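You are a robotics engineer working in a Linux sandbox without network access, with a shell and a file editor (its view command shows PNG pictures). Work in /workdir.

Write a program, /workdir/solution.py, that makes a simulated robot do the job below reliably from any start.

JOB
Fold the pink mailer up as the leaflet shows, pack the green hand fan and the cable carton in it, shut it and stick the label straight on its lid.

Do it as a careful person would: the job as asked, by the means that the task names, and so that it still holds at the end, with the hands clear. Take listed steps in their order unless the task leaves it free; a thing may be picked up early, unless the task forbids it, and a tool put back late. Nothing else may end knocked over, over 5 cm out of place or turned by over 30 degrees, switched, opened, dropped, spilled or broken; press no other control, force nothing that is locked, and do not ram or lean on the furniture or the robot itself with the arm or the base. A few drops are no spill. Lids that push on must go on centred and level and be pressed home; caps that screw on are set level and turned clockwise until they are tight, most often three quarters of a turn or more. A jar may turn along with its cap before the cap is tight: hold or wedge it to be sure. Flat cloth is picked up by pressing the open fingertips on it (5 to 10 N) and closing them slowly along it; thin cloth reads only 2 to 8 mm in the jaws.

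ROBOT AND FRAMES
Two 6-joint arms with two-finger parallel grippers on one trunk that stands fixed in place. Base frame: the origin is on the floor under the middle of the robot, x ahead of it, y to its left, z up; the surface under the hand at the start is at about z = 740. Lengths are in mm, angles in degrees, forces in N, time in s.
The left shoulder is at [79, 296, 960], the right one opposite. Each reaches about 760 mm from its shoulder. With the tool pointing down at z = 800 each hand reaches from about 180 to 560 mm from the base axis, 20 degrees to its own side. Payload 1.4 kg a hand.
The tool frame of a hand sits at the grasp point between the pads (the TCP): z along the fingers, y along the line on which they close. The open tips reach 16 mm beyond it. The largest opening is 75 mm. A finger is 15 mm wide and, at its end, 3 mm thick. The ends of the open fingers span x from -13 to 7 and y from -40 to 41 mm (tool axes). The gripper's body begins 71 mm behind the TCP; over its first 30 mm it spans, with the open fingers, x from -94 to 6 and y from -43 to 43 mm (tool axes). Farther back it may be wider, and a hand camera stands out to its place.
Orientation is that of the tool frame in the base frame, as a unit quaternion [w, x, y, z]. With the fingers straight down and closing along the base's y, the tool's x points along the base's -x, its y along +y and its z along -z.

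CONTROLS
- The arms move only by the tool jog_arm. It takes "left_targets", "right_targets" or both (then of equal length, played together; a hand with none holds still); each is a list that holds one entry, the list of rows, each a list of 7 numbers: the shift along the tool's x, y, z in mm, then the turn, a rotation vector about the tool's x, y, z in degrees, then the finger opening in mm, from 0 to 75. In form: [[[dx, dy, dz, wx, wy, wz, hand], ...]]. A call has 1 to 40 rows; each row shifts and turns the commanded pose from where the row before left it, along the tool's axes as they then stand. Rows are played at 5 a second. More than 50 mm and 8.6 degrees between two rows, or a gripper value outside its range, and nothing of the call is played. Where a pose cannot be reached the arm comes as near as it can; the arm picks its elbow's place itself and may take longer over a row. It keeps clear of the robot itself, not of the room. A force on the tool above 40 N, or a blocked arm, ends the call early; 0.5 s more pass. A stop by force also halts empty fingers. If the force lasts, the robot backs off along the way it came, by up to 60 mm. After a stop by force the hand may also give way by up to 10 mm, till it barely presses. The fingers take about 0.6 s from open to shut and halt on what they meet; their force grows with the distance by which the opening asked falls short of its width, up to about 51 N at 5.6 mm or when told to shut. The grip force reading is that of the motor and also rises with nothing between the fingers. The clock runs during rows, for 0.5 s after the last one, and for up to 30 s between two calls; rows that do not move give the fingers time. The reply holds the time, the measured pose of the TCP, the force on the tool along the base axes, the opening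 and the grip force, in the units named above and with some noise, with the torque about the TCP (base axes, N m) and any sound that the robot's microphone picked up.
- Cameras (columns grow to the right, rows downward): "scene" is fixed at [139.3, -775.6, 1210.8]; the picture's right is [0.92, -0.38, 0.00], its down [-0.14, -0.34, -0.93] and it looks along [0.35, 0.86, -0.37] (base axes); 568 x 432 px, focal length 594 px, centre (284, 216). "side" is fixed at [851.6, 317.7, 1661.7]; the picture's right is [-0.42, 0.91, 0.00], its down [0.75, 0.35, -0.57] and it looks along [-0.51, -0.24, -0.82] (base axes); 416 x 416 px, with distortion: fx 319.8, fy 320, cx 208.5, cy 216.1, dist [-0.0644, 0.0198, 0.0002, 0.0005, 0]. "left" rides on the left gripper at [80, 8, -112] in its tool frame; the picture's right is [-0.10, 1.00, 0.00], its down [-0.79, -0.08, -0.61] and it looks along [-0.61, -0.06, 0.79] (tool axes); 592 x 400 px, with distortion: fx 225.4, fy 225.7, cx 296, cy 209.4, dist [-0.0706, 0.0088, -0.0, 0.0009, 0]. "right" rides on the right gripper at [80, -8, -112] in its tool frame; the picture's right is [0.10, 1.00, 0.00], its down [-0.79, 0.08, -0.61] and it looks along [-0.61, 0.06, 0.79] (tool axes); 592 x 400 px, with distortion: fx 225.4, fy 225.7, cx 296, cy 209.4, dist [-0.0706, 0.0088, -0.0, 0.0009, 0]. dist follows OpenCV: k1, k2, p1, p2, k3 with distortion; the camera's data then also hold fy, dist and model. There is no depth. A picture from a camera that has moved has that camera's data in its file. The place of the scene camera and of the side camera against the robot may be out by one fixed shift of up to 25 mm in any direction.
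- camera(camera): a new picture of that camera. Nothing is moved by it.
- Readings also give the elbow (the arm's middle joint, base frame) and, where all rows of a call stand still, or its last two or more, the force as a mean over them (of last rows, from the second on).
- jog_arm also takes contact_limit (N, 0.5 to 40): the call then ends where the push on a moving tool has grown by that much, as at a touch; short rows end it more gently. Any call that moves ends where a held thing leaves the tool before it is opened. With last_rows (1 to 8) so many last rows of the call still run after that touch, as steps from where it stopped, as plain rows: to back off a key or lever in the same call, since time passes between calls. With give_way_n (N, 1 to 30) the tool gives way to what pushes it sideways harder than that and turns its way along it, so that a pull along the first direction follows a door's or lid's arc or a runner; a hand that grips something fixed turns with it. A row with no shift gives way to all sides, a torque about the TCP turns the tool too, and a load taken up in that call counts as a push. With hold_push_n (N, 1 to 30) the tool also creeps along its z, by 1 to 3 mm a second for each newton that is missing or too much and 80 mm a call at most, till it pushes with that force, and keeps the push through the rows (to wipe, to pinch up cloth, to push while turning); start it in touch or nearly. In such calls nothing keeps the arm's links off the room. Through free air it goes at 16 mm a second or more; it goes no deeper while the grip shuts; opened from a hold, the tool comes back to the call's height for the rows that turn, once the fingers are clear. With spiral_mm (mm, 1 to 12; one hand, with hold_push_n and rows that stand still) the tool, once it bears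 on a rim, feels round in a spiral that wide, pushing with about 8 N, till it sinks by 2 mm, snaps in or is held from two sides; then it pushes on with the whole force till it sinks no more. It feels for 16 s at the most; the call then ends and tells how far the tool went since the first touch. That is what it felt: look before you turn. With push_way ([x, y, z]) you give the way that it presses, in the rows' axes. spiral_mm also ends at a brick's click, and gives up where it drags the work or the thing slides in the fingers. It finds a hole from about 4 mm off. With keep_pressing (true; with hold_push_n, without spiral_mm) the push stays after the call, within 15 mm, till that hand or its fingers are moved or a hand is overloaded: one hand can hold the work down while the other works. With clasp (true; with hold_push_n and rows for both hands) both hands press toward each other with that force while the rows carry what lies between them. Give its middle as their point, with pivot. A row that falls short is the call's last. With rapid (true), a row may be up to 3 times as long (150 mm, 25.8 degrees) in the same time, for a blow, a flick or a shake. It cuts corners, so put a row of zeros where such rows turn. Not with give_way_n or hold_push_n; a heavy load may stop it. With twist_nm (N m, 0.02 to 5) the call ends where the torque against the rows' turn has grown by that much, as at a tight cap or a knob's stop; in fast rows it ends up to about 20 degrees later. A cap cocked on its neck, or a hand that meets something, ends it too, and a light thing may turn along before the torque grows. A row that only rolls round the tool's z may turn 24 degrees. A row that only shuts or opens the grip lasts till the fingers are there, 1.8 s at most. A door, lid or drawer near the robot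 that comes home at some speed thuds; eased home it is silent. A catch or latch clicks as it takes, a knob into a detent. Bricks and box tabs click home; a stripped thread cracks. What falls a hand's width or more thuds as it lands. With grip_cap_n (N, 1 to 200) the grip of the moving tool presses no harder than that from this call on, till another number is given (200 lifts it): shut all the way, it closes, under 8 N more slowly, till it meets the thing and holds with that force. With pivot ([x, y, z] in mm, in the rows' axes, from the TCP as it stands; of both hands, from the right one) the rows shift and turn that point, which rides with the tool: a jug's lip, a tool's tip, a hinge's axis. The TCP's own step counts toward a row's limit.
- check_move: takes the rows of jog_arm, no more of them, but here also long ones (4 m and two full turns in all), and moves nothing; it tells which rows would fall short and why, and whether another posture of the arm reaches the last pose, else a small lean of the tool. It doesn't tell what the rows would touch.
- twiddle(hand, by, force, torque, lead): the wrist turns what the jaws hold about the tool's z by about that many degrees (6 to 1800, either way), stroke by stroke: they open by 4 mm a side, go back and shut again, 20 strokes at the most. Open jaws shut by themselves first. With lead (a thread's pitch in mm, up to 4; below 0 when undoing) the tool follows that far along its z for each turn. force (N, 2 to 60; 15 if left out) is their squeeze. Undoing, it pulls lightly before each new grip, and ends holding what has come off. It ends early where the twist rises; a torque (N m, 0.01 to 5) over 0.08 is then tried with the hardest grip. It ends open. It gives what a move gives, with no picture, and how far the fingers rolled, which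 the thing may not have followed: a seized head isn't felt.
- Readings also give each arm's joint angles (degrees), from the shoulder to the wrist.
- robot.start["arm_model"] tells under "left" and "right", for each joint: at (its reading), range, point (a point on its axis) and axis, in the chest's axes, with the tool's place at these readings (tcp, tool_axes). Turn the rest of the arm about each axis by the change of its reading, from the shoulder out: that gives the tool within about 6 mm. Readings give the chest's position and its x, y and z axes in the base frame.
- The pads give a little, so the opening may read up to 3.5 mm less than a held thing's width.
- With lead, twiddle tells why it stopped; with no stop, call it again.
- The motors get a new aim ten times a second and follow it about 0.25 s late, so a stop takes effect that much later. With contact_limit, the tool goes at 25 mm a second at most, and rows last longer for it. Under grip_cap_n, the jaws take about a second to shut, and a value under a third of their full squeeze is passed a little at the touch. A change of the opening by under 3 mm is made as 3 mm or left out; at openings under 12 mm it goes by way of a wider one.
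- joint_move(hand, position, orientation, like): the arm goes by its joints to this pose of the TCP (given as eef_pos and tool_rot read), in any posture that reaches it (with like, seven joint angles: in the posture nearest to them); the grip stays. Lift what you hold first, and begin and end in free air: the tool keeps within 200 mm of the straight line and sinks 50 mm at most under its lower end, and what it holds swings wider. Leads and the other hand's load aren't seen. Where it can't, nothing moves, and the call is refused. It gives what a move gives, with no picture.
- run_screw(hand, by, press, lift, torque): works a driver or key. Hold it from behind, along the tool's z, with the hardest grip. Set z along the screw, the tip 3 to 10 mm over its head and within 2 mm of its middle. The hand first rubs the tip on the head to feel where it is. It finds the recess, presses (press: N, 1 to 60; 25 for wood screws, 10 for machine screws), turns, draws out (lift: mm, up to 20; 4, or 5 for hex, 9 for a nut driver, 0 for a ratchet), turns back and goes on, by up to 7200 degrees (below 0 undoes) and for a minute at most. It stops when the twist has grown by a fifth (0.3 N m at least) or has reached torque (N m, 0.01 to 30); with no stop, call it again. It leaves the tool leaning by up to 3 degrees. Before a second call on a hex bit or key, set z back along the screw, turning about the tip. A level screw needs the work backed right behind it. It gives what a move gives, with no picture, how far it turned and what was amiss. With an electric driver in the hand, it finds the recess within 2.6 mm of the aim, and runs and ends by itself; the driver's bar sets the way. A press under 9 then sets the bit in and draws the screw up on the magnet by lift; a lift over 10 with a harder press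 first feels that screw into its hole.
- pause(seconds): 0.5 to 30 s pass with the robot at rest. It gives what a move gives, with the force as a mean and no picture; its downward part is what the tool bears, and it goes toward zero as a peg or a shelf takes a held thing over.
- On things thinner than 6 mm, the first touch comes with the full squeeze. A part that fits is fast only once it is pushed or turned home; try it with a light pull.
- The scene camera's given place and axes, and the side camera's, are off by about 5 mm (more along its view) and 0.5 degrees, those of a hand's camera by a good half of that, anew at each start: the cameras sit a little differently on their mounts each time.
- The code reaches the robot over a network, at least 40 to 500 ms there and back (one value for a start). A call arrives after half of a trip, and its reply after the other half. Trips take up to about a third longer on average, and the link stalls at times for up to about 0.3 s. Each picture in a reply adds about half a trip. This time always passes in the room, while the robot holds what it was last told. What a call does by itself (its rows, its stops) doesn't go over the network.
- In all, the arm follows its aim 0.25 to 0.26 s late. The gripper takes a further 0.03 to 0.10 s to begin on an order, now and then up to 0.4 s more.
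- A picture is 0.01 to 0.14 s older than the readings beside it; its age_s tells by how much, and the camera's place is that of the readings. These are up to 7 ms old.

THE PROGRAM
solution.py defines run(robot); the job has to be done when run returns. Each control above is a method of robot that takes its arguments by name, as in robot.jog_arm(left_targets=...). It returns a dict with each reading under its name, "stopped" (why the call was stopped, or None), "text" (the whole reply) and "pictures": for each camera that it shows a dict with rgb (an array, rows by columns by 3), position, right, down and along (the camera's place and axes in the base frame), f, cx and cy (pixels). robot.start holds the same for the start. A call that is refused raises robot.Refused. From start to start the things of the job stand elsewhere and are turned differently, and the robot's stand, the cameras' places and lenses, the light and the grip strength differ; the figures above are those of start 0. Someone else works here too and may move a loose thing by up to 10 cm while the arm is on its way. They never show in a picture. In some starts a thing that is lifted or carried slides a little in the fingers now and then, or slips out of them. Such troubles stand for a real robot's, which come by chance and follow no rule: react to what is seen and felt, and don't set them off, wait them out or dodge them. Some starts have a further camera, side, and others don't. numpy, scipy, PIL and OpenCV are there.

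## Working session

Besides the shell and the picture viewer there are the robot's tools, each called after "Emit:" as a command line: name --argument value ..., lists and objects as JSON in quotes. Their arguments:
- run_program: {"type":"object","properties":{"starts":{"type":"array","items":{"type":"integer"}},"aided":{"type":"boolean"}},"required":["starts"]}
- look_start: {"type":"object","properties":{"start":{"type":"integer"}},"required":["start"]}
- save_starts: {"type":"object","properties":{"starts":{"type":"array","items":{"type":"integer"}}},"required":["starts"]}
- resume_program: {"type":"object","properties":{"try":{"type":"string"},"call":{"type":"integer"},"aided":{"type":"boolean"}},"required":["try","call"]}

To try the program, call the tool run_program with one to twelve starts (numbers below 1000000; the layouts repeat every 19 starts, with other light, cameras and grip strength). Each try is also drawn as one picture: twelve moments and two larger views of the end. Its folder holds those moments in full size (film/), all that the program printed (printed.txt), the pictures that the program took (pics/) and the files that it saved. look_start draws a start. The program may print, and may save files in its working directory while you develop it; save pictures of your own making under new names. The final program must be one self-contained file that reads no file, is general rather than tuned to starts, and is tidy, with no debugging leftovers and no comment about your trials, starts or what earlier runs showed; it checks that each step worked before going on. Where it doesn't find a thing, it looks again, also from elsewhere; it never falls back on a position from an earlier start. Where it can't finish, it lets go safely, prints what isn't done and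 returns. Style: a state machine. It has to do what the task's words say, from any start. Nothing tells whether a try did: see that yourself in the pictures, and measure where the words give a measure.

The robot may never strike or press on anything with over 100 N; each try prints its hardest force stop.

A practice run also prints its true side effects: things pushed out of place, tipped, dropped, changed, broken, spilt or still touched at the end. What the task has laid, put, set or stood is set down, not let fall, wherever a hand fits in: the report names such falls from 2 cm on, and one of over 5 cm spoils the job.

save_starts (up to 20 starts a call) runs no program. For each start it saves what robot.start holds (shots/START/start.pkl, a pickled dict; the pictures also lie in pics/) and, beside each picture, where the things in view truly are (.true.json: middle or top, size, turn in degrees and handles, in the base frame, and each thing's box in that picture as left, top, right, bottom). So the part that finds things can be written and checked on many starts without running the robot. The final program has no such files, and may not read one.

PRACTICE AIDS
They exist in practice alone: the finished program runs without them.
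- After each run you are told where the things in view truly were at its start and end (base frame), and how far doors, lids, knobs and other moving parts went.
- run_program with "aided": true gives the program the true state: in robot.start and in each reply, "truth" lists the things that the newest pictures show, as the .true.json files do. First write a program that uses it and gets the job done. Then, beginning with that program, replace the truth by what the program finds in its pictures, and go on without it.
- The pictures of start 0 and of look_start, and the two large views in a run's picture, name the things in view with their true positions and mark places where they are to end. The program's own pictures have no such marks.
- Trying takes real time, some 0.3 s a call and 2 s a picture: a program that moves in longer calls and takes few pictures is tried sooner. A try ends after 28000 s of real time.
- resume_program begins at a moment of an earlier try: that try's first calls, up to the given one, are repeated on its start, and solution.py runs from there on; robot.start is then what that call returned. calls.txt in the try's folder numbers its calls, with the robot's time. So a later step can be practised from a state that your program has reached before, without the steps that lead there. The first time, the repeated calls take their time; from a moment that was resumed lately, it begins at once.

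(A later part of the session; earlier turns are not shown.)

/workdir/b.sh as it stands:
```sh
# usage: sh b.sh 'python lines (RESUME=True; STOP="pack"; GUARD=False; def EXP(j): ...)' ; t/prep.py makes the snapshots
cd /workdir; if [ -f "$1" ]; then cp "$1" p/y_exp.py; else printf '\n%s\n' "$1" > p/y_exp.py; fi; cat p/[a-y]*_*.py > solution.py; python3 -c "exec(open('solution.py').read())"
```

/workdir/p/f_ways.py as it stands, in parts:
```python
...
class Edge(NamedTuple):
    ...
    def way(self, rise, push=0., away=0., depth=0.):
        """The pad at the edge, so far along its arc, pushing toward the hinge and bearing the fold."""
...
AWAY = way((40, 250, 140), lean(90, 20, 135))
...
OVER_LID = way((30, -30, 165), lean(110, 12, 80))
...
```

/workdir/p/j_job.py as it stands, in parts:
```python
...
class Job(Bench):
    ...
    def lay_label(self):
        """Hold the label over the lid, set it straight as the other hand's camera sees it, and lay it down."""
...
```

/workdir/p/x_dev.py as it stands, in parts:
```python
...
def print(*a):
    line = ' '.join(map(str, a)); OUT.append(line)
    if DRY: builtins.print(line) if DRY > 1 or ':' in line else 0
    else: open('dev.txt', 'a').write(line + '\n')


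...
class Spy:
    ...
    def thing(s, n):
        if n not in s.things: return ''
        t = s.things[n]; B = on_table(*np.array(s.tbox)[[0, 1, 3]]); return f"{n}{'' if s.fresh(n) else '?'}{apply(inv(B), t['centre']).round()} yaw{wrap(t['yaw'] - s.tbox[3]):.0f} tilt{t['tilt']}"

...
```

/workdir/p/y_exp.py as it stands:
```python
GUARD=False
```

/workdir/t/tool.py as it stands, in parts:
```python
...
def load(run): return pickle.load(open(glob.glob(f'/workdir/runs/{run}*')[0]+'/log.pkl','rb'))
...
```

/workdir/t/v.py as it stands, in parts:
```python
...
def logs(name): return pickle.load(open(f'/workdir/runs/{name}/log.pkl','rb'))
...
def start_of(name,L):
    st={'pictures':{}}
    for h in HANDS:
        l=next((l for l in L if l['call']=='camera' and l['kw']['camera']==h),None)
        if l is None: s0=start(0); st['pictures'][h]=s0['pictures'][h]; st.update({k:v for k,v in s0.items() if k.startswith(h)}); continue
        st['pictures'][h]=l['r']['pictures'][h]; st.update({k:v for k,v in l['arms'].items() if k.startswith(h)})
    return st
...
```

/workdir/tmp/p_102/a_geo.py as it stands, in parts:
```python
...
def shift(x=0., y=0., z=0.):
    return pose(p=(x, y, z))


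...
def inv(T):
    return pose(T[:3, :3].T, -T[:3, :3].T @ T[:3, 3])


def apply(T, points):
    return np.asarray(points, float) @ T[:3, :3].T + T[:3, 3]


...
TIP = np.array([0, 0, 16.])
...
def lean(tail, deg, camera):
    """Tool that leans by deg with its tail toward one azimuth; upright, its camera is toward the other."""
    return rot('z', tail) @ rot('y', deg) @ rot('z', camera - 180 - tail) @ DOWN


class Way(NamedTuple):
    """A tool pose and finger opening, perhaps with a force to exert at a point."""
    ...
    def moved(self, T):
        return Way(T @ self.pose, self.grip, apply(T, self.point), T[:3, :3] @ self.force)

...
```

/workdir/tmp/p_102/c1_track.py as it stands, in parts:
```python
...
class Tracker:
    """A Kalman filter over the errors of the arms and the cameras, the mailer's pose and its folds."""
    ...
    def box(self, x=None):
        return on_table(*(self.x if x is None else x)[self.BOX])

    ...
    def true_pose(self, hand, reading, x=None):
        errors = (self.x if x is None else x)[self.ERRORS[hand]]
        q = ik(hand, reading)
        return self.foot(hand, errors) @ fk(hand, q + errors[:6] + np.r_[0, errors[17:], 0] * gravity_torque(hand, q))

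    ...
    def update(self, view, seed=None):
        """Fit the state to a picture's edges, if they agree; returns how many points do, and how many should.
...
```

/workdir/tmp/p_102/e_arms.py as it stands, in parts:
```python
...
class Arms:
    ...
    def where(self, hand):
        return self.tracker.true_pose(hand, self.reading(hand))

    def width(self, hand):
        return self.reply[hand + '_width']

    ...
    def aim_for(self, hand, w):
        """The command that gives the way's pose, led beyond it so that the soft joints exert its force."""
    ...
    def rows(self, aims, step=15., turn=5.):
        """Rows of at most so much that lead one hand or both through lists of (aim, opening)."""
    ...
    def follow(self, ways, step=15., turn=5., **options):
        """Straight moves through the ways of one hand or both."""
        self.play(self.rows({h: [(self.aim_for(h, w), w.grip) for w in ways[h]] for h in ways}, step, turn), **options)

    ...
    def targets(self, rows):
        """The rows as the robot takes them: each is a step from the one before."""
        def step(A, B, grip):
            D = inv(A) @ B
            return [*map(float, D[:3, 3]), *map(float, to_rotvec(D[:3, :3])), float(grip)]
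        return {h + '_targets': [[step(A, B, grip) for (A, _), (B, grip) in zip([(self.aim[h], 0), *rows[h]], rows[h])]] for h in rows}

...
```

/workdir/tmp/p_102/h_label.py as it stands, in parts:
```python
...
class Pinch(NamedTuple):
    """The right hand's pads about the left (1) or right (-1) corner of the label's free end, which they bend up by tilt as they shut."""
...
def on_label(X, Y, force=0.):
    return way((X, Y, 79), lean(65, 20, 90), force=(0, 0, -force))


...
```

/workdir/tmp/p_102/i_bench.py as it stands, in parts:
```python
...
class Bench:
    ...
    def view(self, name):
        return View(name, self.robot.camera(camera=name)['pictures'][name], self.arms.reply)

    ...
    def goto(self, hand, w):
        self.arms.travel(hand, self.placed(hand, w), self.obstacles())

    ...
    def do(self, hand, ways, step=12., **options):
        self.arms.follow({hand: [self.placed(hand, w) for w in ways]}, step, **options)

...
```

```bash
cd /workdir; for s in 98 100 105; do echo "--- $s"; grep -A22 "== peel_label" runs/102_start$s/dev.txt | cut -c1-260 | head -34; done; ls runs/102_start100 runs/102_start100/pics | tail -20; tail -70 runs/102_start100/calls.txt | cut -c1-150 | head -60; cat t/v.py | head -60
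```

```text
--- 98
#321 == peel_label t=747 box[378.  76.  -1.] err[-0.9  0.2 -0.4]
grip (32, 6, -1) [401.  80.] 20
ease [[15, 15], [15, 15], [15, 15]]
  find 645 648 [-0.5 -0.6 -0.1]
label 63 [-4.2 -0.4  2.2] [-0.  -0.5  0.8]
#344 == lay_label t=793 box[398.  76.  19.] err[ 2.3  3.2 -1.1]?
label held 60 [-2.5 -4.4 -6.1] [-0.7 32.   3.1]
#351 == tack_label t=814 box[398.  76.  19.] err[0.2 2.3 0.2]?
#358 == press_label t=838 box[398.  76.  19.] err[0.2 2.3 0.2]?
press_label: the right arm cannot reach that far
  at 358 ['state', 'tack_label', 'follow', 'play'] w 0.0 9.9
#362 trouble box[361.  54.   5.] err[37.2 24.3 14.2]
  find 196 898 [-37.1 -24.  -13.7]
#370 recovered box[361.  54.   5.] err[0.1 0.3 0.5]
#370 == press_label t=851 box[361.  54.   5.] err[0.1 0.3 0.5]
label on lid 64 [ 3.7 -0.6  2.3] [ 0.3  0.8 -0.4]
#379 end box[361.  54.   5.] err[-1.7  0.6  0.4]
fan?[32. 26. 24.] yaw-168 tilt4 carton?[27. 70. 41.] yaw13 tilt4 label[ 6. -2. 80.] yaw-90 tilt2
--- 100
#353 == peel_label t=830 box[380.  11.  -1.] err[-3.5 -3.8 -0.1]
grip (32, 0, 1) [376.5   7.2] -1
label 64 [-0.9 -5.9  0.9] [-0.1 -0.8 -0.2]
#363 == lay_label t=860 box[380.  11.  -1.] err[-2.6 -3.4 -0.3]
  weak 368 le95/141
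label held 59 [-4.2  0.3 -9.7] [ 1.8 27.8  0.3]
#370 == tack_label t=880 box[380.  11.  -1.] err[-3.5 -4.2 -0.2]
#377 == press_label t=904 box[380.  11.  -1.] err[-3.5 -4.2 -0.2]?
  weak 386 le0/128
  find 0 110 [  64.9 -195.8  -11.8]
press_label: the mailer has moved
  at 386 ['state', 'press_label', 'step_aside', 'goto', 'travel', 'play'] w 0.0 0.0
#390 trouble box[ 443. -183.  -12.] err[-1.6 -6.1 -1. ]
  find 861 861 [-0.5  1.2  0.2]
#398 recovered box[ 443. -183.  -12.] err[-2.2 -3.8 -0.4]
#398 == press_label t=951 box[ 443. -183.  -12.] err[-2.2 -3.8 -0.4]
  NOTE 402 ['stopped in row 33 (left hand): the arm was blocked (hand on something outside); the commanded pose is now the measured one']
press_label: the move was stopped: stopped in row 33 (left hand): the arm was blocked (hand on something outside); the commanded pose is now the measured one
  at 402 ['state', 'press_label', 'dab', 'do', 'follow', 'play'] w 0.0 0.0
#406 trouble box[ 467. -202.  -19.] err[-26.2  15.2   6.6]
  find 418 879 [ 24.2 -16.7  -6.1]
#414 recovered box[ 467. -202.  -19.] err[-1.8 -1.7  0.3]
#414 == press_label t=988 box[ 467. -202.  -19.] err[-1.8 -1.7  0.3]
--- 105
#365 == peel_label t=786 box[377.  11.  -1.] err[ 2.4 -4.7 -0.3]
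grip (32, -18, 1) [379.4   6.3] -1
label 61 [-2.6 -1.2 -0. ] [-0.1 -0.6 -0.4]
#375 == lay_label t=813 box[377.  11.  -1.] err[ 2.8 -2.6 -0.4]
label held 59 [-10.3 -11.4  -7.8] [ 2.6 28.9  2.1]
#382 == tack_label t=834 box[377.  11.  -1.] err[ 2.6 -3.5 -0.6]
  NOTE check 383 left hand would fall short: row 39, 40 (row 39: the arm would meet the other arm; short by 5.0 mm and 1.0 degrees; no clear posture reaches the last pose from here; it does with the tool turned by [0.0, -14.0, 4.0] degrees about t
tack_label: the move cannot be made: left hand would fall short: row 39, 40 (row 39: the arm would meet the other arm; short by 5.0 mm and 1.0 degrees; no clear posture reaches the last pose from here; it does with the tool turned by [0.0, -14.0, 4.0] degrees 
  at 383 ['state', 'tack_label', 'dab', 'goto', 'travel', 'play'] w 0.0 0.0
#387 trouble box[377.  11.  -1.] err[ 2.6 -3.5 -0.6]?
  find 710 699 [ 0.2 -1.8  0. ]
#393 recovered box[377.  11.  -1.] err[ 3.  -4.  -0.3]?
#393 == tack_label t=842 box[377.  11.  -1.] err[ 3.  -4.  -0.3]?
  NOTE check 394 left hand would fall short: row 39, 40 (row 39: the arm would meet the other arm; short by 7.0 mm and 1.0 degrees; no clear posture reaches the last pose from here; it does with the tool turned by [0.0, -14.0, 4.0] degrees about t
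tack_label: the move cannot be made: left hand would fall short: row 39, 40 (row 39: the arm would meet the other arm; short by 7.0 mm and 1.0 degrees; no clear posture reaches the last pose from here; it does with the tool turned by [0.0, -14.0, 4.0] degrees 
  at 394 ['state', 'tack_label', 'dab', 'goto', 'travel', 'play'] w 0.0 0.0
#398 trouble box[377.  11.  -1.] err[ 3.  -4.  -0.3]?
  find 696 699 [ 0.1 -2.3  0.1]
#404 recovered box[377.  11.  -1.] err[ 3.  -4.5 -0.3]?
#404 == tack_label t=852 box[377.  11.  -1.] err[ 3.  -4.5 -0.3]?
  NOTE check 405 left hand would fall short: row 39, 40 (row 39: the arm would meet the other arm; short by 6.0 mm and 1.0 degrees; no clear posture reaches the last pose from here; it does with the tool turned by [0.0, -14.0, 4.0] degrees about t
tack_label: the move cannot be made: left hand would fall short: row 39, 40 (row 39: the arm would meet the other arm; short by 6.0 mm and 1.0 degrees; no clear posture reaches the last pose from here; it does with the tool turned by [0.0, -14.0, 4.0] degrees 
  at 405 ['state', 'tack_label', 'dab', 'goto', 'travel', 'play'] w 0.0 0.0
710_left.json
710_left.png
711_right.json
711_right.png
724_scene.json
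724_scene.png
725_side.json
725_side.png
726_left.json
726_left.png
727_right.json
727_right.png
741_scene.json
741_scene.png
742_side.json
742_side.png
743_left.json
743_left.png
744_right.json
744_right.png
639 960.6 s check_move
640 969.3 s jog_arm
641 969.5 s check_move
642 976.5 s jog_arm
643 976.7 s camera
644 977.0 s camera
645 977.3 s camera
646 977.6 s camera
647 977.9 s check_move
648 980.4 s jog_arm
649 980.6 s check_move
650 982.5 s jog_arm
651 982.7 s check_move
652 986.0 s jog_arm
653 986.2 s check_move
654 988.5 s jog_arm
655 988.6 s camera
656 988.9 s camera
657 989.2 s camera
658 989.5 s camera
659 991.5 s check_move
660 993.5 s jog_arm
661 993.9 s check_move
662 994.1 s check_move
663 994.3 s check_move
664 994.5 s check_move
665 997.2 s jog_arm
666 997.4 s camera
667 997.7 s camera
668 998.0 s camera
669 998.3 s camera
670 998.6 s check_move
671 1001.1 s jog_arm
672 1001.3 s check_move
673 1003.1 s jog_arm
674 1003.4 s check_move
675 1005.5 s jog_arm
676 1005.6 s check_move
677 1007.1 s jog_arm
678 1007.3 s check_move
679 1007.5 s check_move
680 1007.7 s check_move
681 1009.0 s jog_arm
682 1009.1 s camera
683 1009.5 s camera
684 1009.8 s camera
685 1010.0 s camera
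686 1010.4 s check_move
687 1012.9 s jog_arm
688 1013.0 s check_move
689 1014.9 s jog_arm
690 1015.1 s check_move
691 1016.5 s jog_arm
692 1016.7 s check_move
693 1018.0 s jog_arm
694 1018.4 s check_move
695 1018.6 s check_move
696 1018.7 s check_move
697 1018.9 s check_move
698 1020.4 s jog_arm
"usage: v.py run_start n1,n2,... [cols] [scale] [m]: logged pictures with the tracker's overlay"
from data import *
def logs(name): return pickle.load(open(f'/workdir/runs/{name}/log.pkl','rb'))
def tracker_at(name,L,n,after=True):
    t=Tracker(start_of(name,L)); l=next(l for l in L if l['n']>=n and l['P'] is not None); t.x=l['x'].copy(); t.P=l['P'].copy(); t.locked=set(l['locked'])
    if after: t.x=next((k['x'] for k in L if k['n']>n and k['call']!='camera'),L[-1]['x']).copy()
    return t
def start_of(name,L):
    st={'pictures':{}}
    for h in HANDS:
        l=next((l for l in L if l['call']=='camera' and l['kw']['camera']==h),None)
        if l is None: s0=start(0); st['pictures'][h]=s0['pictures'][h]; st.update({k:v for k,v in s0.items() if k.startswith(h)}); continue
        st['pictures'][h]=l['r']['pictures'][h]; st.update({k:v for k,v in l['arms'].items() if k.startswith(h)})
    return st
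def view_of(l): c=l['kw']['camera']; return View(c,l['r']['pictures'][c],l['arms'])
if __name__=='__main__':
    name=sys.argv[1].replace(':','_start'); L=logs(name); ims=[]; sc=float(sys.argv[4]) if len(sys.argv)>4 else 1
    for n in eval('[%s]'%sys.argv[2]):
        l=next(l for l in L if l['n']>=n and l['call']=='camera'); v=view_of(l); t=tracker_at(name,L,l['n'])
        mode=sys.argv[5] if len(sys.argv)>5 else 'o'
        if 'o' in mode: ims.append(over(v,t,f"{l['n']} {v.name}",sc))
        if 'r' in mode: im=cv2.resize(v.pic['rgb'][...,::-1].copy(),None,fx=sc,fy=sc,interpolation=cv2.INTER_AREA); cv2.putText(im,f"{l['n']} {v.name}",(4,20),0,.6,(0,255,255),2); ims.append(im)
        if 'm' in mode: ims.append(cv2.resize(masks(v),None,fx=sc,fy=sc))
    sheet(ims,int(sys.argv[3]) if len(sys.argv)>3 else 2)
```

```bash
cd /workdir; sed -n 555,612p runs/102_start100/calls.txt | tr '\n' ';'; echo; cd t; python3 -c "
from v import *
L=logs('102_start100'); 
for l in L[-12:]: print(l['n'],l['number'],l['call'],l['stack'],l['r'].get('time_s'), l['job']['pinch'] if 'job' in l else None)
S=pickle.load(open('/workdir/runs/102_start103/snaps.pkl','rb')); print(list(S)); d=S[max(S)]; print({k:(list(v) if isinstance(v,dict) else v) for k,v in d.items()})
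"
```

```text
555 830.2 s camera;556 830.5 s camera;557 833.0 s check_move;558 835.2 s jog_arm;559 835.4 s check_move;560 837.1 s jog_arm;561 837.3 s check_move;562 841.8 s jog_arm;563 842.0 s camera;564 842.8 s check_move;565 847.7 s jog_arm;566 847.8 s camera;567 848.2 s check_move;568 850.5 s jog_arm;569 850.7 s check_move;570 853.0 s jog_arm;571 853.2 s check_move;572 857.0 s jog_arm;573 857.2 s check_move;574 859.5 s jog_arm;575 859.7 s check_move;576 862.0 s jog_arm;577 862.2 s check_move;578 867.7 s jog_arm;579 867.9 s check_move;580 870.1 s jog_arm;581 870.3 s check_move;582 873.2 s jog_arm;583 873.4 s camera;584 873.9 s check_move;585 876.8 s jog_arm;586 877.0 s check_move;587 880.3 s jog_arm;588 880.5 s check_move;589 883.2 s jog_arm;590 883.4 s check_move;591 892.1 s jog_arm;592 892.2 s check_move;593 894.1 s jog_arm;594 894.3 s check_move;595 897.2 s jog_arm;596 897.4 s check_move;597 898.9 s jog_arm;598 899.0 s check_move;599 901.7 s jog_arm;600 901.9 s check_move;601 903.8 s jog_arm;602 904.0 s check_move;603 908.1 s jog_arm;604 908.3 s check_move;605 910.9 s jog_arm;606 911.1 s check_move;607 919.8 s jog_arm;608 920.0 s check_move;609 921.9 s jog_arm;610 922.1 s check_move;611 930.9 s jog_arm;612 931.0 s check_move;
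350 553 jog_arm ['state', 'shut_lid', 'do', 'follow', 'play'] 829.7 None
351 554 camera ['state', 'shut_lid', 'check', 'check', 'views', 'view'] None None
352 555 camera ['state', 'shut_lid', 'check', 'check', 'views', 'view'] None None
353 556 camera ['state', 'shut_lid', 'check', 'check', 'views', 'view'] None None
354 558 jog_arm ['state', 'peel_label', 'step_aside', 'let_go', 'follow', 'play'] 835.2 None
355 560 jog_arm ['state', 'peel_label', 'step_aside', 'goto', 'travel', 'play'] 837.1 None
356 562 jog_arm ['state', 'peel_label', 'step_aside', 'goto', 'travel', 'play'] 841.8 None
357 563 camera ['state', 'peel_label', 'look', 'view'] None None
358 565 jog_arm ['state', 'peel_label', 'travel', 'play'] 847.7 None
359 566 camera ['state', 'peel_label', 'view'] None None
360 568 jog_arm ['state', 'peel_label', 'follow', 'play'] 850.5 None
361 570 jog_arm ['state', 'peel_label', 'follow', 'play'] 853.0 None
[0, 24, 42, 67, 83, 100, 113, 138, 157, 166, 173, 193, 203, 217, 240, 281, 325, 341, 357]
{'state': 'pack', 'job': ['fixed', 'holding', 'things', 'feeder', 'expected', 'otherwise', 'table', 'stations', 'carried', 'pinch'], 'tracker': ['x', 'P', 'locked', 'mounts'], 'arms': ['reply', 'aim', 'grip', 'load', 'clicks'], 'spy': ['n', 'ang', 'tbox', 'things', 'seen'], 'key': [np.float64(395.6), np.float64(254.0), np.float64(875.1), np.float64(371.4), np.float64(-155.9), np.float64(879.3)]}
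```

```bash
cd /workdir/t; python3 - <<'E'
from v import *
L=logs('102_start100'); S=pickle.load(open('/workdir/runs/102_start103/snaps.pkl','rb')); d=S[357]
l=L[-1]; print(l['n'], l['number'])
t=Tracker(start_of('102_start100',L))
d['state']='lay_label'; d['job'].update(l['job']); d['job']['fixed']=['scene','side']
d['tracker'].update(x=l['x'],P=[m['P'] for m in L if m['P'] is not None][-1],locked=l['locked'],mounts=t.mounts)
d['arms'].update(aim=l['aim'],reply={a:b for a,b in l['r'].items() if a!='pictures'},grip={'left':0.,'right':0.})
d['spy'].update(n=361,ang=l['ang'],tbox=l['tbox'],things=l['things'],seen={})
r=l['r']; d['key']=np.array([*r['left_eef_pos'],*r['right_eef_pos']])
print(d['job']['things'].keys(), d['job']['holding'], d['job']['feeder'], l['aim']['right'][:3,3], r['right_eef_pos'])
pickle.dump(d,open('/workdir/tmp/snaps/102_100_361.pkl','wb'))
E
cd /workdir; cat > tmp/e3.py <<'E'
RESUME=True; GUARD=False
def finish_peel(j):
    pinch=Pinch(32,0,1); label=j.feeder; arms=j.arms
    arms.follow({'right': [pinch.way(0, *key).moved(label) for key in ((10, 0), (10, 0), (20, 3), (20, 3), (20, 20), (20, 20))]}, 4, 3)
    arms.follow({'right': [pinch.way(0, *key).moved(label) for key in ((10, 50), (0, 75))]}, 8, 3)
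    j.pinch=pinch; j.lay_label()
def EXP(j):
    arms=j.arms
    def lab(tag): print(tag, j.robot.thing('label'), 'w',arms.width('right'), apply(inv(j.box)@arms.where('right'),TIP).round(), np.round(j.robot.tbox,1), arms.reply['right_ft_force'])
    finish_peel(j); lab('laid')
    j.goto('left', on_label(33, 0).moved(shift(z=25)))
    j.do('left', [on_label(X, Y, force).moved(shift(z=z)) for X,Y in ((33,0),(33,33)) for z, force in ((14, 0), (0, 0), (0, 7), (0, 7), (0, 0), (14, 0))], 10); lab('tacked')
    base=j.tracker.true_pose('right', arms.aim['right'])
    def chk(tag,g=10):
        free=Way(base@shift(y=-4),g); rows=arms.rows({'right':[(arms.aim_for('right',free.moved(shift(*j.box[:3,:3]@s))),g) for s in [(0,0,0),(-15,0,2),(-40,0,8)]]},5)
        print(tag,j.robot.robot.check_move(**arms.targets(rows))['text'][:150])
    for tag,w in (('corner',way((45,100,79),lean(80,25,180))),('mid',way((20,100,79),lean(90,25,180))),('near',way((20,75,79),lean(90,25,180))),('wide',way((5,100,79),lean(90,25,180),70)),('far',way((55,60,79),lean(65,25,150)))):
        try:
            j.goto('left',w.moved(shift(z=20))); j.do('left',[w.moved(shift(z=2))]); chk(tag); j.do('left',[w.moved(shift(z=25))])
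        except Trouble as t: print(tag,'T',t)
    j.goto('left',OVER_LID); j.view('left'); j.view('right'); j.goto('left',AWAY)
    free=Way(base@shift(y=-4),10)
    arms.follow({'right':[free]*4},5); lab('open'); j.view('right')
    for s in ((-8,0,1),(-15,0,2),(-25,0,4),(-40,0,8),(-45,0,35)):
        arms.follow({'right':[free.moved(shift(*j.box[:3,:3]@s))]},5); j.view('right'); lab(str(s))
    j.view('scene'); j.view('side')
    return 'done'
E
sh b.sh tmp/e3.py
```

```text
361 570
dict_keys([]) {'left': None, 'right': None} [[   1.    -0.3   -0.   584.7]
 [   0.3    1.    -0.  -373.9]
 [   0.    -0.     1.   815.9]
 [   0.     0.     0.     1. ]] [ 536.1 -352.8  831.7] [537.8, -352.6, 832.1]
```

Emit:
resume_program --try "102_start100" --call 570 --aided true

```text
start 100: the program ran to its end; ended at 934 s after 82 calls; force stops 0; side effects: none; picture: runs/103_start100/film.png
truly, at the start (base frame, mm): pink mailer middle [414.0, -67.0, 741.0], turned -100.0 degrees; green hand fan middle [458.0, 382.0, 761.0], turned 167.0 degrees; pink mailer inside top [418.0, -68.0, 743.0], turned -100.0 degrees; cable carton middle [573.0, 234.0, 749.0], turned 67.0 degrees; label middle [588.0, -370.0, 815.0], turned -75.0 degrees; pink mailer left front ear middle [342.0, 85.0, 741.0], turned to -0.0 degrees (shut 90.0, open 0.0); pink mailer right front ear middle [294.0, -186.0, 741.0], turned to -0.0 degrees (shut 90.0, open 0.0); pink mailer front wall middle [317.0, -50.0, 741.0], turned to 0.0 degrees (shut 90.0, open 0.0); pink mailer left wall top middle [447.0, 122.0, 741.0], turned to 0.0 degrees (shut 90.0, open 0.0); pink mailer left outer wall middle [440.0, 82.0, 741.0], turned to 0.0 degrees (shut 90.0, open 0.0); pink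 mailer left inner wall middle [454.0, 161.0, 741.0], turned to 0.0 degrees (shut 90.0, open 0.0); pink mailer right outer wall middle [387.0, -216.0, 741.0], turned to -0.0 degrees (shut 90.0, open 0.0); pink mailer right wall top middle [380.0, -256.0, 741.0], turned to 0.0 degrees (shut 90.0, open 0.0); pink mailer right inner wall middle [373.0, -296.0, 741.0], turned to 0.0 degrees (shut 90.0, open 0.0); pink mailer right back ear middle [486.0, -220.0, 741.0], turned to 0.0 degrees (shut 90.0, open 0.0); pink mailer left back ear middle [534.0, 51.0, 741.0], turned to 0.0 degrees (shut 90.0, open 0.0)
truly, at the end (base frame, mm): label middle [378.0, 12.0, 820.0], turned -90.0 degrees; pink mailer tuck flap middle [315.0, 8.0, 786.0], turned to 92.1 degrees (shut 90.0, open 0.0); pink mailer front wall middle [312.0, 8.0, 779.0], turned to 89.4 degrees (shut 90.0, open 0.0); pink mailer lid middle [374.0, 9.0, 818.0], turned to 87.5 degrees (shut 90.0, open 0.0); pink mailer left wall top middle [373.0, 119.0, 816.0], turned to 91.1 degrees (shut 90.0, open 0.0); pink mailer left outer wall middle [373.0, 122.0, 779.0], turned to 89.6 degrees (shut 90.0, open 0.0); pink mailer back wall middle [435.0, 9.0, 779.0], turned to 90.9 degrees (shut 90.0, open 0.0); pink mailer right wall top middle [375.0, -102.0, 817.0], turned to 90.2 degrees (shut 90.0, open 0.0); pink mailer right lid wing middle [375.0, -92.0, 790.0], turned to 92.4 degrees (shut 90.0, open 0.0); pink mailer right inner wall middle [375.0, -98.0, 780.0], turned to 89.3 degrees (shut 90.0, open 0.0); pink mailer right outer wall middle [375.0, -105.0, 779.0], turned to 89.6 degrees (shut 90.0, open 0.0)
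truly, parts that move: pink mailer left front ear turns from 90 (shut) to 0 (open) degrees: -0 at the start, -25.7 to 149.8 on the way, 89.5 at the end; pink mailer right front ear turns from 90 (shut) to 0 (open) degrees: -0 at the start, -25.7 to 151.9 on the way, 89.5 at the end; pink mailer front wall turns from 90 (shut) to 0 (open) degrees: 0 at the start, 0 to 147.4 on the way, 89.4 at the end; pink mailer left wall top turns from 90 (shut) to 0 (open) degrees: 0 at the start, 0 to 99.5 on the way, 91.1 at the end; pink mailer left outer wall turns from 90 (shut) to 0 (open) degrees: 0 at the start, -0.1 to 90.3 on the way, 89.6 at the end; pink mailer left inner wall turns from 90 (shut) to 0 (open) degrees: 0 at the start, 0 to 109.2 on the way, 88.3 at the end; pink mailer right outer wall turns from 90 (shut) to 0 (open) degrees: -0 at the start, -0.1 to 90.3 on the way, 89.6 at the end; pink mailer right wall top turns from 90 (shut) to 0 (open) degrees: 0 at the start, 0 to 91.3 on the way, 90.2 at the end
done lay_label t=933 0 troubles
```

```bash
cd /workdir; cat runs/103_start100/dev.txt | cut -c1-260
```

```text
from /workdir/tmp/snaps/102_100_361.pkl 0.32
#363 == lay_label t=860 box[380.  11.  -1.] err[-2.6 -3.4 -0.3]
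label held 60 [-4.3  0.6 -9.4] [ 1.8 27.8  0.8]
laid label[ 4.  3. 88.] yaw-91 tilt2 w 0.0 [-25.  33.  90.] [380.  11. 741.  -1.   0.] [-0.5, 0.4, 1.9]
tacked label[ 4.  3. 88.] yaw-90 tilt2 w 0.0 [-25.  33.  90.] [380.  11. 741.  -2.   0.] [-1.1, 0.4, 3.0]
corner every row is in reach
mid every row is in reach
near every row is in reach
wide every row is in reach
far every row is in reach
open label[ 5.  3. 86.] yaw-91 tilt2 w 10.1 [-24.  33.  90.] [380.  11. 741.  -1.   0.] [-0.7, 0.4, 0.3]
(-8, 0, 1) label[ 5.  3. 85.] yaw-91 tilt2 w 10.1 [-28.  33.  89.] [379.  10. 741.  -1.   0.] [0.7, 0.7, 0.6]
(-15, 0, 2) label[ 4.  3. 85.] yaw-90 tilt2 w 10.1 [-34.  31.  88.] [375.   9. 741.   0.   0.] [1.4, -1.4, 0.4]
(-25, 0, 4) label[ 4.  3. 82.] yaw-91 tilt2 w 10.1 [-46.  29.  88.] [374.   9. 741.   1.   0.] [0.4, -2.2, 0.7]
(-40, 0, 8) label[ 4.  3. 80.] yaw-91 tilt2 w 10.1 [-61.  29.  91.] [374.   9. 741.   1.   0.] [1.1, 0.5, -1.5]
(-45, 0, 35) label[ 4.  3. 80.] yaw-91 tilt2 w 10.1 [-68.  29. 118.] [374.   9. 741.   1.   0.] [0.5, 0.6, -2.6]
#405 end box[374.   9.   1.] err[ 2.5 -2.5 -2.3]
fan[ 2.  6. 24.] yaw177 tilt4 carton[13. 55. 40.] yaw179 tilt4 label[ 4.  3. 80.] yaw-91 tilt2
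```

```bash
cd /workdir/t; python3 -c "
from v import *
L=logs('103_start100'); print([(l['n'],l['kw']['camera']) for l in L if l['call']=='camera'])"; python3 v.py 103:100 387,388,391,393,395,397 3 0.8 r
```

```text
[(368, 'left'), (389, 'left'), (390, 'right'), (393, 'right'), (395, 'right'), (397, 'right'), (399, 'right'), (401, 'right'), (403, 'right'), (404, 'scene'), (405, 'side')]
```

View /workdir/tmp/a.png

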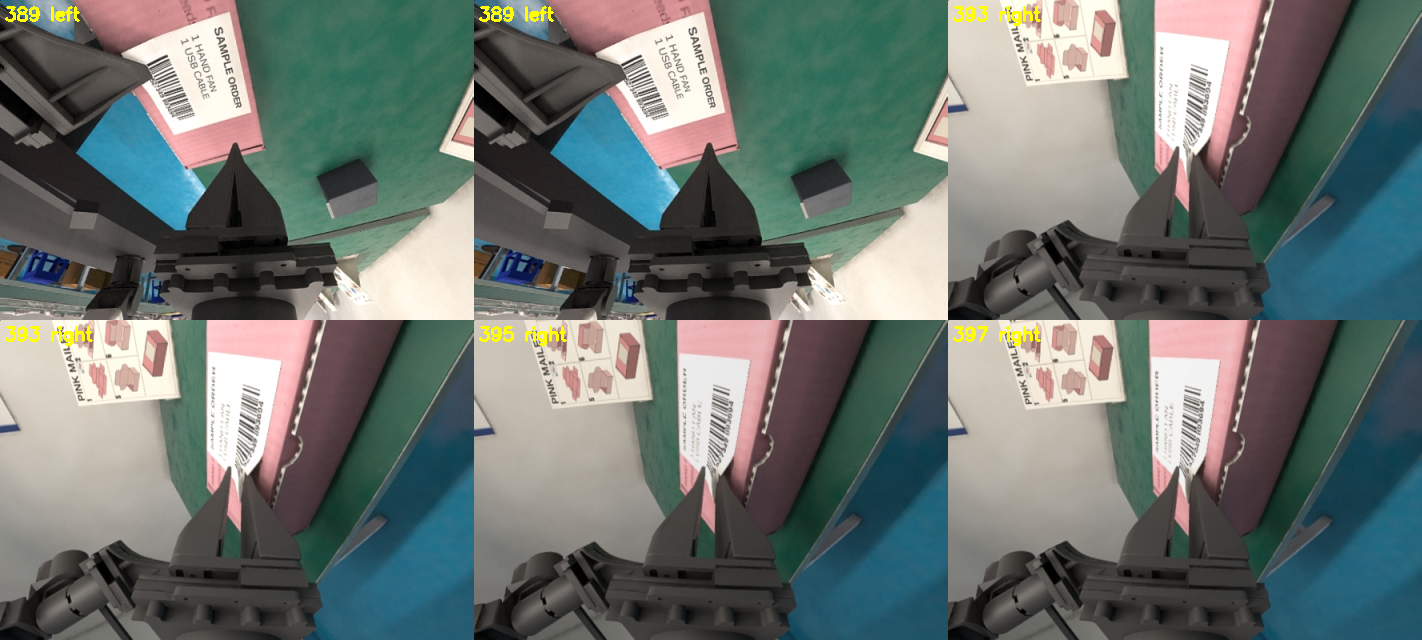

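```bash
cd /workdir; cat p/c0_see.py | sed -n 1,75p; cat p/g_goods.py | sed -n 1,45p; cat t/ib2.py | head -40; grep -n "^def lean" -A22 p/a_geo.py; grep -n "^def way" -A8 p/a_geo.py
```

```text
# ---------------------------------------------------------------- pictures

TABLE_COLOUR = np.array([46., 90, 74])


class View:
    """A picture sorted by colour, with the opening of the hand that took it."""

    def __init__(self, name, pic, reply):
        self.name, self.pic = name, pic
        self.width = reply.get(name + '_width')
        rgb = pic['rgb'].astype(np.float32)
        self.pinkness, self.light = rgb[..., 0] - rgb[..., 1], rgb.mean(2)
        smooth = cv2.blur(rgb, (3, 3))
        r, g, b = smooth.transpose(2, 0, 1)
        glaring = (r > 248) & (r - g > 13) & (b - g > 3)
        self.redness = np.maximum((r - g) / (r + g + 20), np.where(glaring, .1, -1))
        pink = (self.redness > .055) & (b > .86 * g)
        green = (g > 1.35 * r) & (g > b) & (b > 1.2 * r) & (g > 35)
        if green.mean() > .02:
            r, g, b = (smooth * TABLE_COLOUR / np.median(smooth[green], 0)).transpose(2, 0, 1)
        self.pink = pink & (r > 70)
        green = (g > 1.17 * r + 2) & ~pink
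        self.fan = green & (g > 1.17 * b) & (b < 1.2 * r) & (g > 55)
        self.teal = green & (b > .94 * g) & (b < 1.15 * g) & (g > 1.6 * r) & (g > 60)
        self.table = green & (b < .94 * g) & ~self.fan
        self.white = (np.minimum(r, b) > 105) & ~green & ~pink
        self.dim = ~(green | self.pink | self.white)

    def evidence(self, thing):
        """How much each pixel speaks for the thing or against it; what may be the robot does so less."""
        own = {'mailer': self.pink, 'fan': self.fan, 'carton': self.white | self.teal, 'label': self.white}[thing]
        return np.select([own, self.dim, self.white], [1, 0, -.5], -1).astype(np.float32)


def camera_pose(pic):
    U, _, V = np.linalg.svd(np.array([pic['right'], pic['down'], pic['along']]).T)
    return pose(U @ V, pic['position'])


def project(pic, points):
    """Pixels of points given in the camera's frame."""
    z = np.maximum(points[..., 2], 1e-3)
    x, y = np.clip(points[..., 0] / z, -2.2, 2.2), np.clip(points[..., 1] / z, -2.2, 2.2)
    if 'dist' in pic:
        k1, k2, p1, p2, k3 = pic['dist']
        r2 = x * x + y * y
        f = 1 + k1 * r2 + k2 * r2 ** 2 + k3 * r2 ** 3
        x, y = x * f + 2 * p1 * x * y + p2 * (r2 + 2 * x * x), y * f + p1 * (r2 + 2 * y * y) + 2 * p2 * x * y
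    return np.stack([pic['f'] * x + pic['cx'], pic.get('fy', pic['f']) * y + pic['cy']], -1)


def at_pixels(image, pixels, outside=0.):
    return map_coordinates(image.astype(np.float32, copy=False), [pixels[..., 1], pixels[..., 0]], order=1, cval=outside)


def silhouette(pic, shapes, convex=False):
    """Mask of polygons, or of the hulls of point sets, given in the camera's frame."""
    mask = np.zeros(pic['rgb'].shape[:2], np.uint8)
    corners = np.int32(project(pic, np.vstack(shapes)) * 8)
    for shape, outline in zip(shapes, np.split(corners, np.cumsum([len(s) for s in shapes]))):
        if shape[:, 2].max() > 10:
            cv2.fillPoly(mask, [cv2.convexHull(outline) if convex else outline], 1, shift=3)
    return mask


def overlap(evidence, mask):
    return cv2.mean(evidence, mask)[0] * cv2.countNonZero(mask)


def climb(score, x, steps, halvings):
    """Pattern search for the greatest score."""
    x, steps = np.array(x, float), np.array(steps, float)
    best = score(x)


# ---------------------------------------------------------------- the goods

def prism(outline, low, high):
    return np.array([(x, y, z) for x, y in outline for z in (low, high)], float)


def oblong(x0, x1, half):
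    return np.array([(x0, -half), (x1, -half), (x1, half), (x0, half)], float)


class Goods(NamedTuple):
    """A thing to pack, in a frame on the table under its middle with x along it."""
    parts: list
    looks: list
    spot: tuple
    width: float
    packed: np.ndarray
    lean: float
    turns: tuple

    def blocks(self, T):
        return [block(T, *part) for part in self.parts]

    def balls(self):
        balls = []
        for low, high in self.parts:
            r = (high[2] - low[2]) / 2
            axes = [np.linspace(a + .8 * r, b - .8 * r, int((b - a) / r / 1.5) + 1) for a, b in zip(low[:2], high[:2])]
            balls += [(x, y, low[2] + r, r) for x in axes[0] for y in axes[1]]
        return np.array(balls)

    def grasp(self, camera, tilt, sideways=0):
        """Fingers on both long sides, with the camera toward one end and the tail leaning toward it."""
        return way(np.add(self.spot, (0, 0, abs(sideways) / 2)), rot('x', sideways) @ lean(camera, tilt, camera), self.width + 26)

    def mask(self, pic, camera, T):
        return silhouette(pic, [apply(inv(camera) @ T, hull) for hull in self.looks], convex=True)


FAN_HEAD = rot('z', np.arange(0, 360, 20))[:, :2, 0] * 45 + [48.5, 0]
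GOODS = {'fan': Goods([((2, -46, 0), (95, 46, 42)), ((-95, -18, 0), (2, 18, 30))],
                      [prism(FAN_HEAD, 10, 32), prism(oblong(-74, 10, 17), 4, 28)],
                      (-30, 0, 10), 36, pose(rot('y', -10) @ rot('z', -90), (2, 0, 10)), 0, (0,)),
from v import *
import glob,sys,cv2
exec(''.join(open(f).read() for f in sorted(glob.glob('/workdir/p/[a-k]*_*.py'))))
ims=[]
for d in sorted(glob.glob('/workdir/runs/102_start*'))+sorted(glob.glob('/workdir/runs/100_start*')):
    name=d.split('/')[-1]; L=logs(name); t=Tracker(start_of(name,L))
    c=[l for l in L if l['call']=='camera' and l['stack'][-2:]==['in_box','view']]; out=[]
    for l in c[:3]:
        nxt=next(m for m in L if m['n']>l['n']); t.x=nxt['x']; view=View('left',l['r']['pictures']['left'],l['arms']); camera=t.camera(view); box=t.box()
        opening=silhouette(view.pic,[apply(inv(camera)@box,dense(oblong(-56,56,102),70))])>0
        card=np.median(view.redness[opening&view.pink]); green=(view.redness<-.02)&~view.teal&opening; pale=(view.redness<.55*card)&~green&(view.light>50)&opening
        pale=cv2.morphologyEx(np.uint8(pale),cv2.MORPH_OPEN,np.ones((9,9)))>0
        g=GOODS['carton']; area=g.mask(view.pic,camera,box@g.packed).sum()
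        out.append(f"{card:.2f} old {(view.evidence('carton')>0)[opening].sum()/area:.2f} new {pale.sum()/area:.2f} fan {green.sum()/GOODS['fan'].mask(view.pic,camera,box@GOODS['fan'].packed).sum():.2f}")
        if name[-3:] in('103','101','t95') and len(ims)<6 and len(out)<3:
            im=view.pic['rgb'].copy(); im[pale]=im[pale]//2+[0,0,120]; im[~opening]//=2; ims.append(im[:260,130:450])
    print(name,' | '.join(out))
cv2.imwrite('/workdir/tmp/a.png',np.vstack([np.hstack(ims[i:i+3]) for i in (0,3)])[...,::-1])
193:def lean(tail, deg, camera):
194-    """Tool that leans by deg with its tail toward one azimuth; upright, its camera is toward the other."""
195-    return rot('z', tail) @ rot('y', deg) @ rot('z', camera - 180 - tail) @ DOWN
196-
197-
198-class Way(NamedTuple):
199-    """A tool pose and finger opening, perhaps with a force to exert at a point."""
200-    pose: np.ndarray
201-    grip: float = 0.
202-    point: np.ndarray = np.zeros(3)
203-    force: np.ndarray = np.zeros(3)
204-
205-    def moved(self, T):
206-        return Way(T @ self.pose, self.grip, apply(T, self.point), T[:3, :3] @ self.force)
207-
208-    def backed(self, mm):
209-        return Way(self.pose @ shift(z=-mm), self.grip)
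210-
211-    def gripping(self, grip):
212-        return self._replace(grip=grip)
213-
214-    def pushing(self, *force):
215-        return self._replace(force=np.array(force, float))
222:def way(point, R, grip=0., at=TIP, force=(0, 0, 0)):
223-    """The way that puts the tool's own point `at` on the given point."""
224-    point = np.array(point, float)
225-    return Way(pose(R, point - R @ np.array(at, float)), grip, point, np.array(force, float))
226-
227-
228-def toward(a, b, n):
229-    """Ways that lead from a to b in so many steps, the opening and the force with them."""
230-    return [Way(blend(a.pose, b.pose, t), *(u + t * (v - u) for u, v in zip(a[1:], b[1:]))) for t in np.arange(1, n + 1) / n]
```

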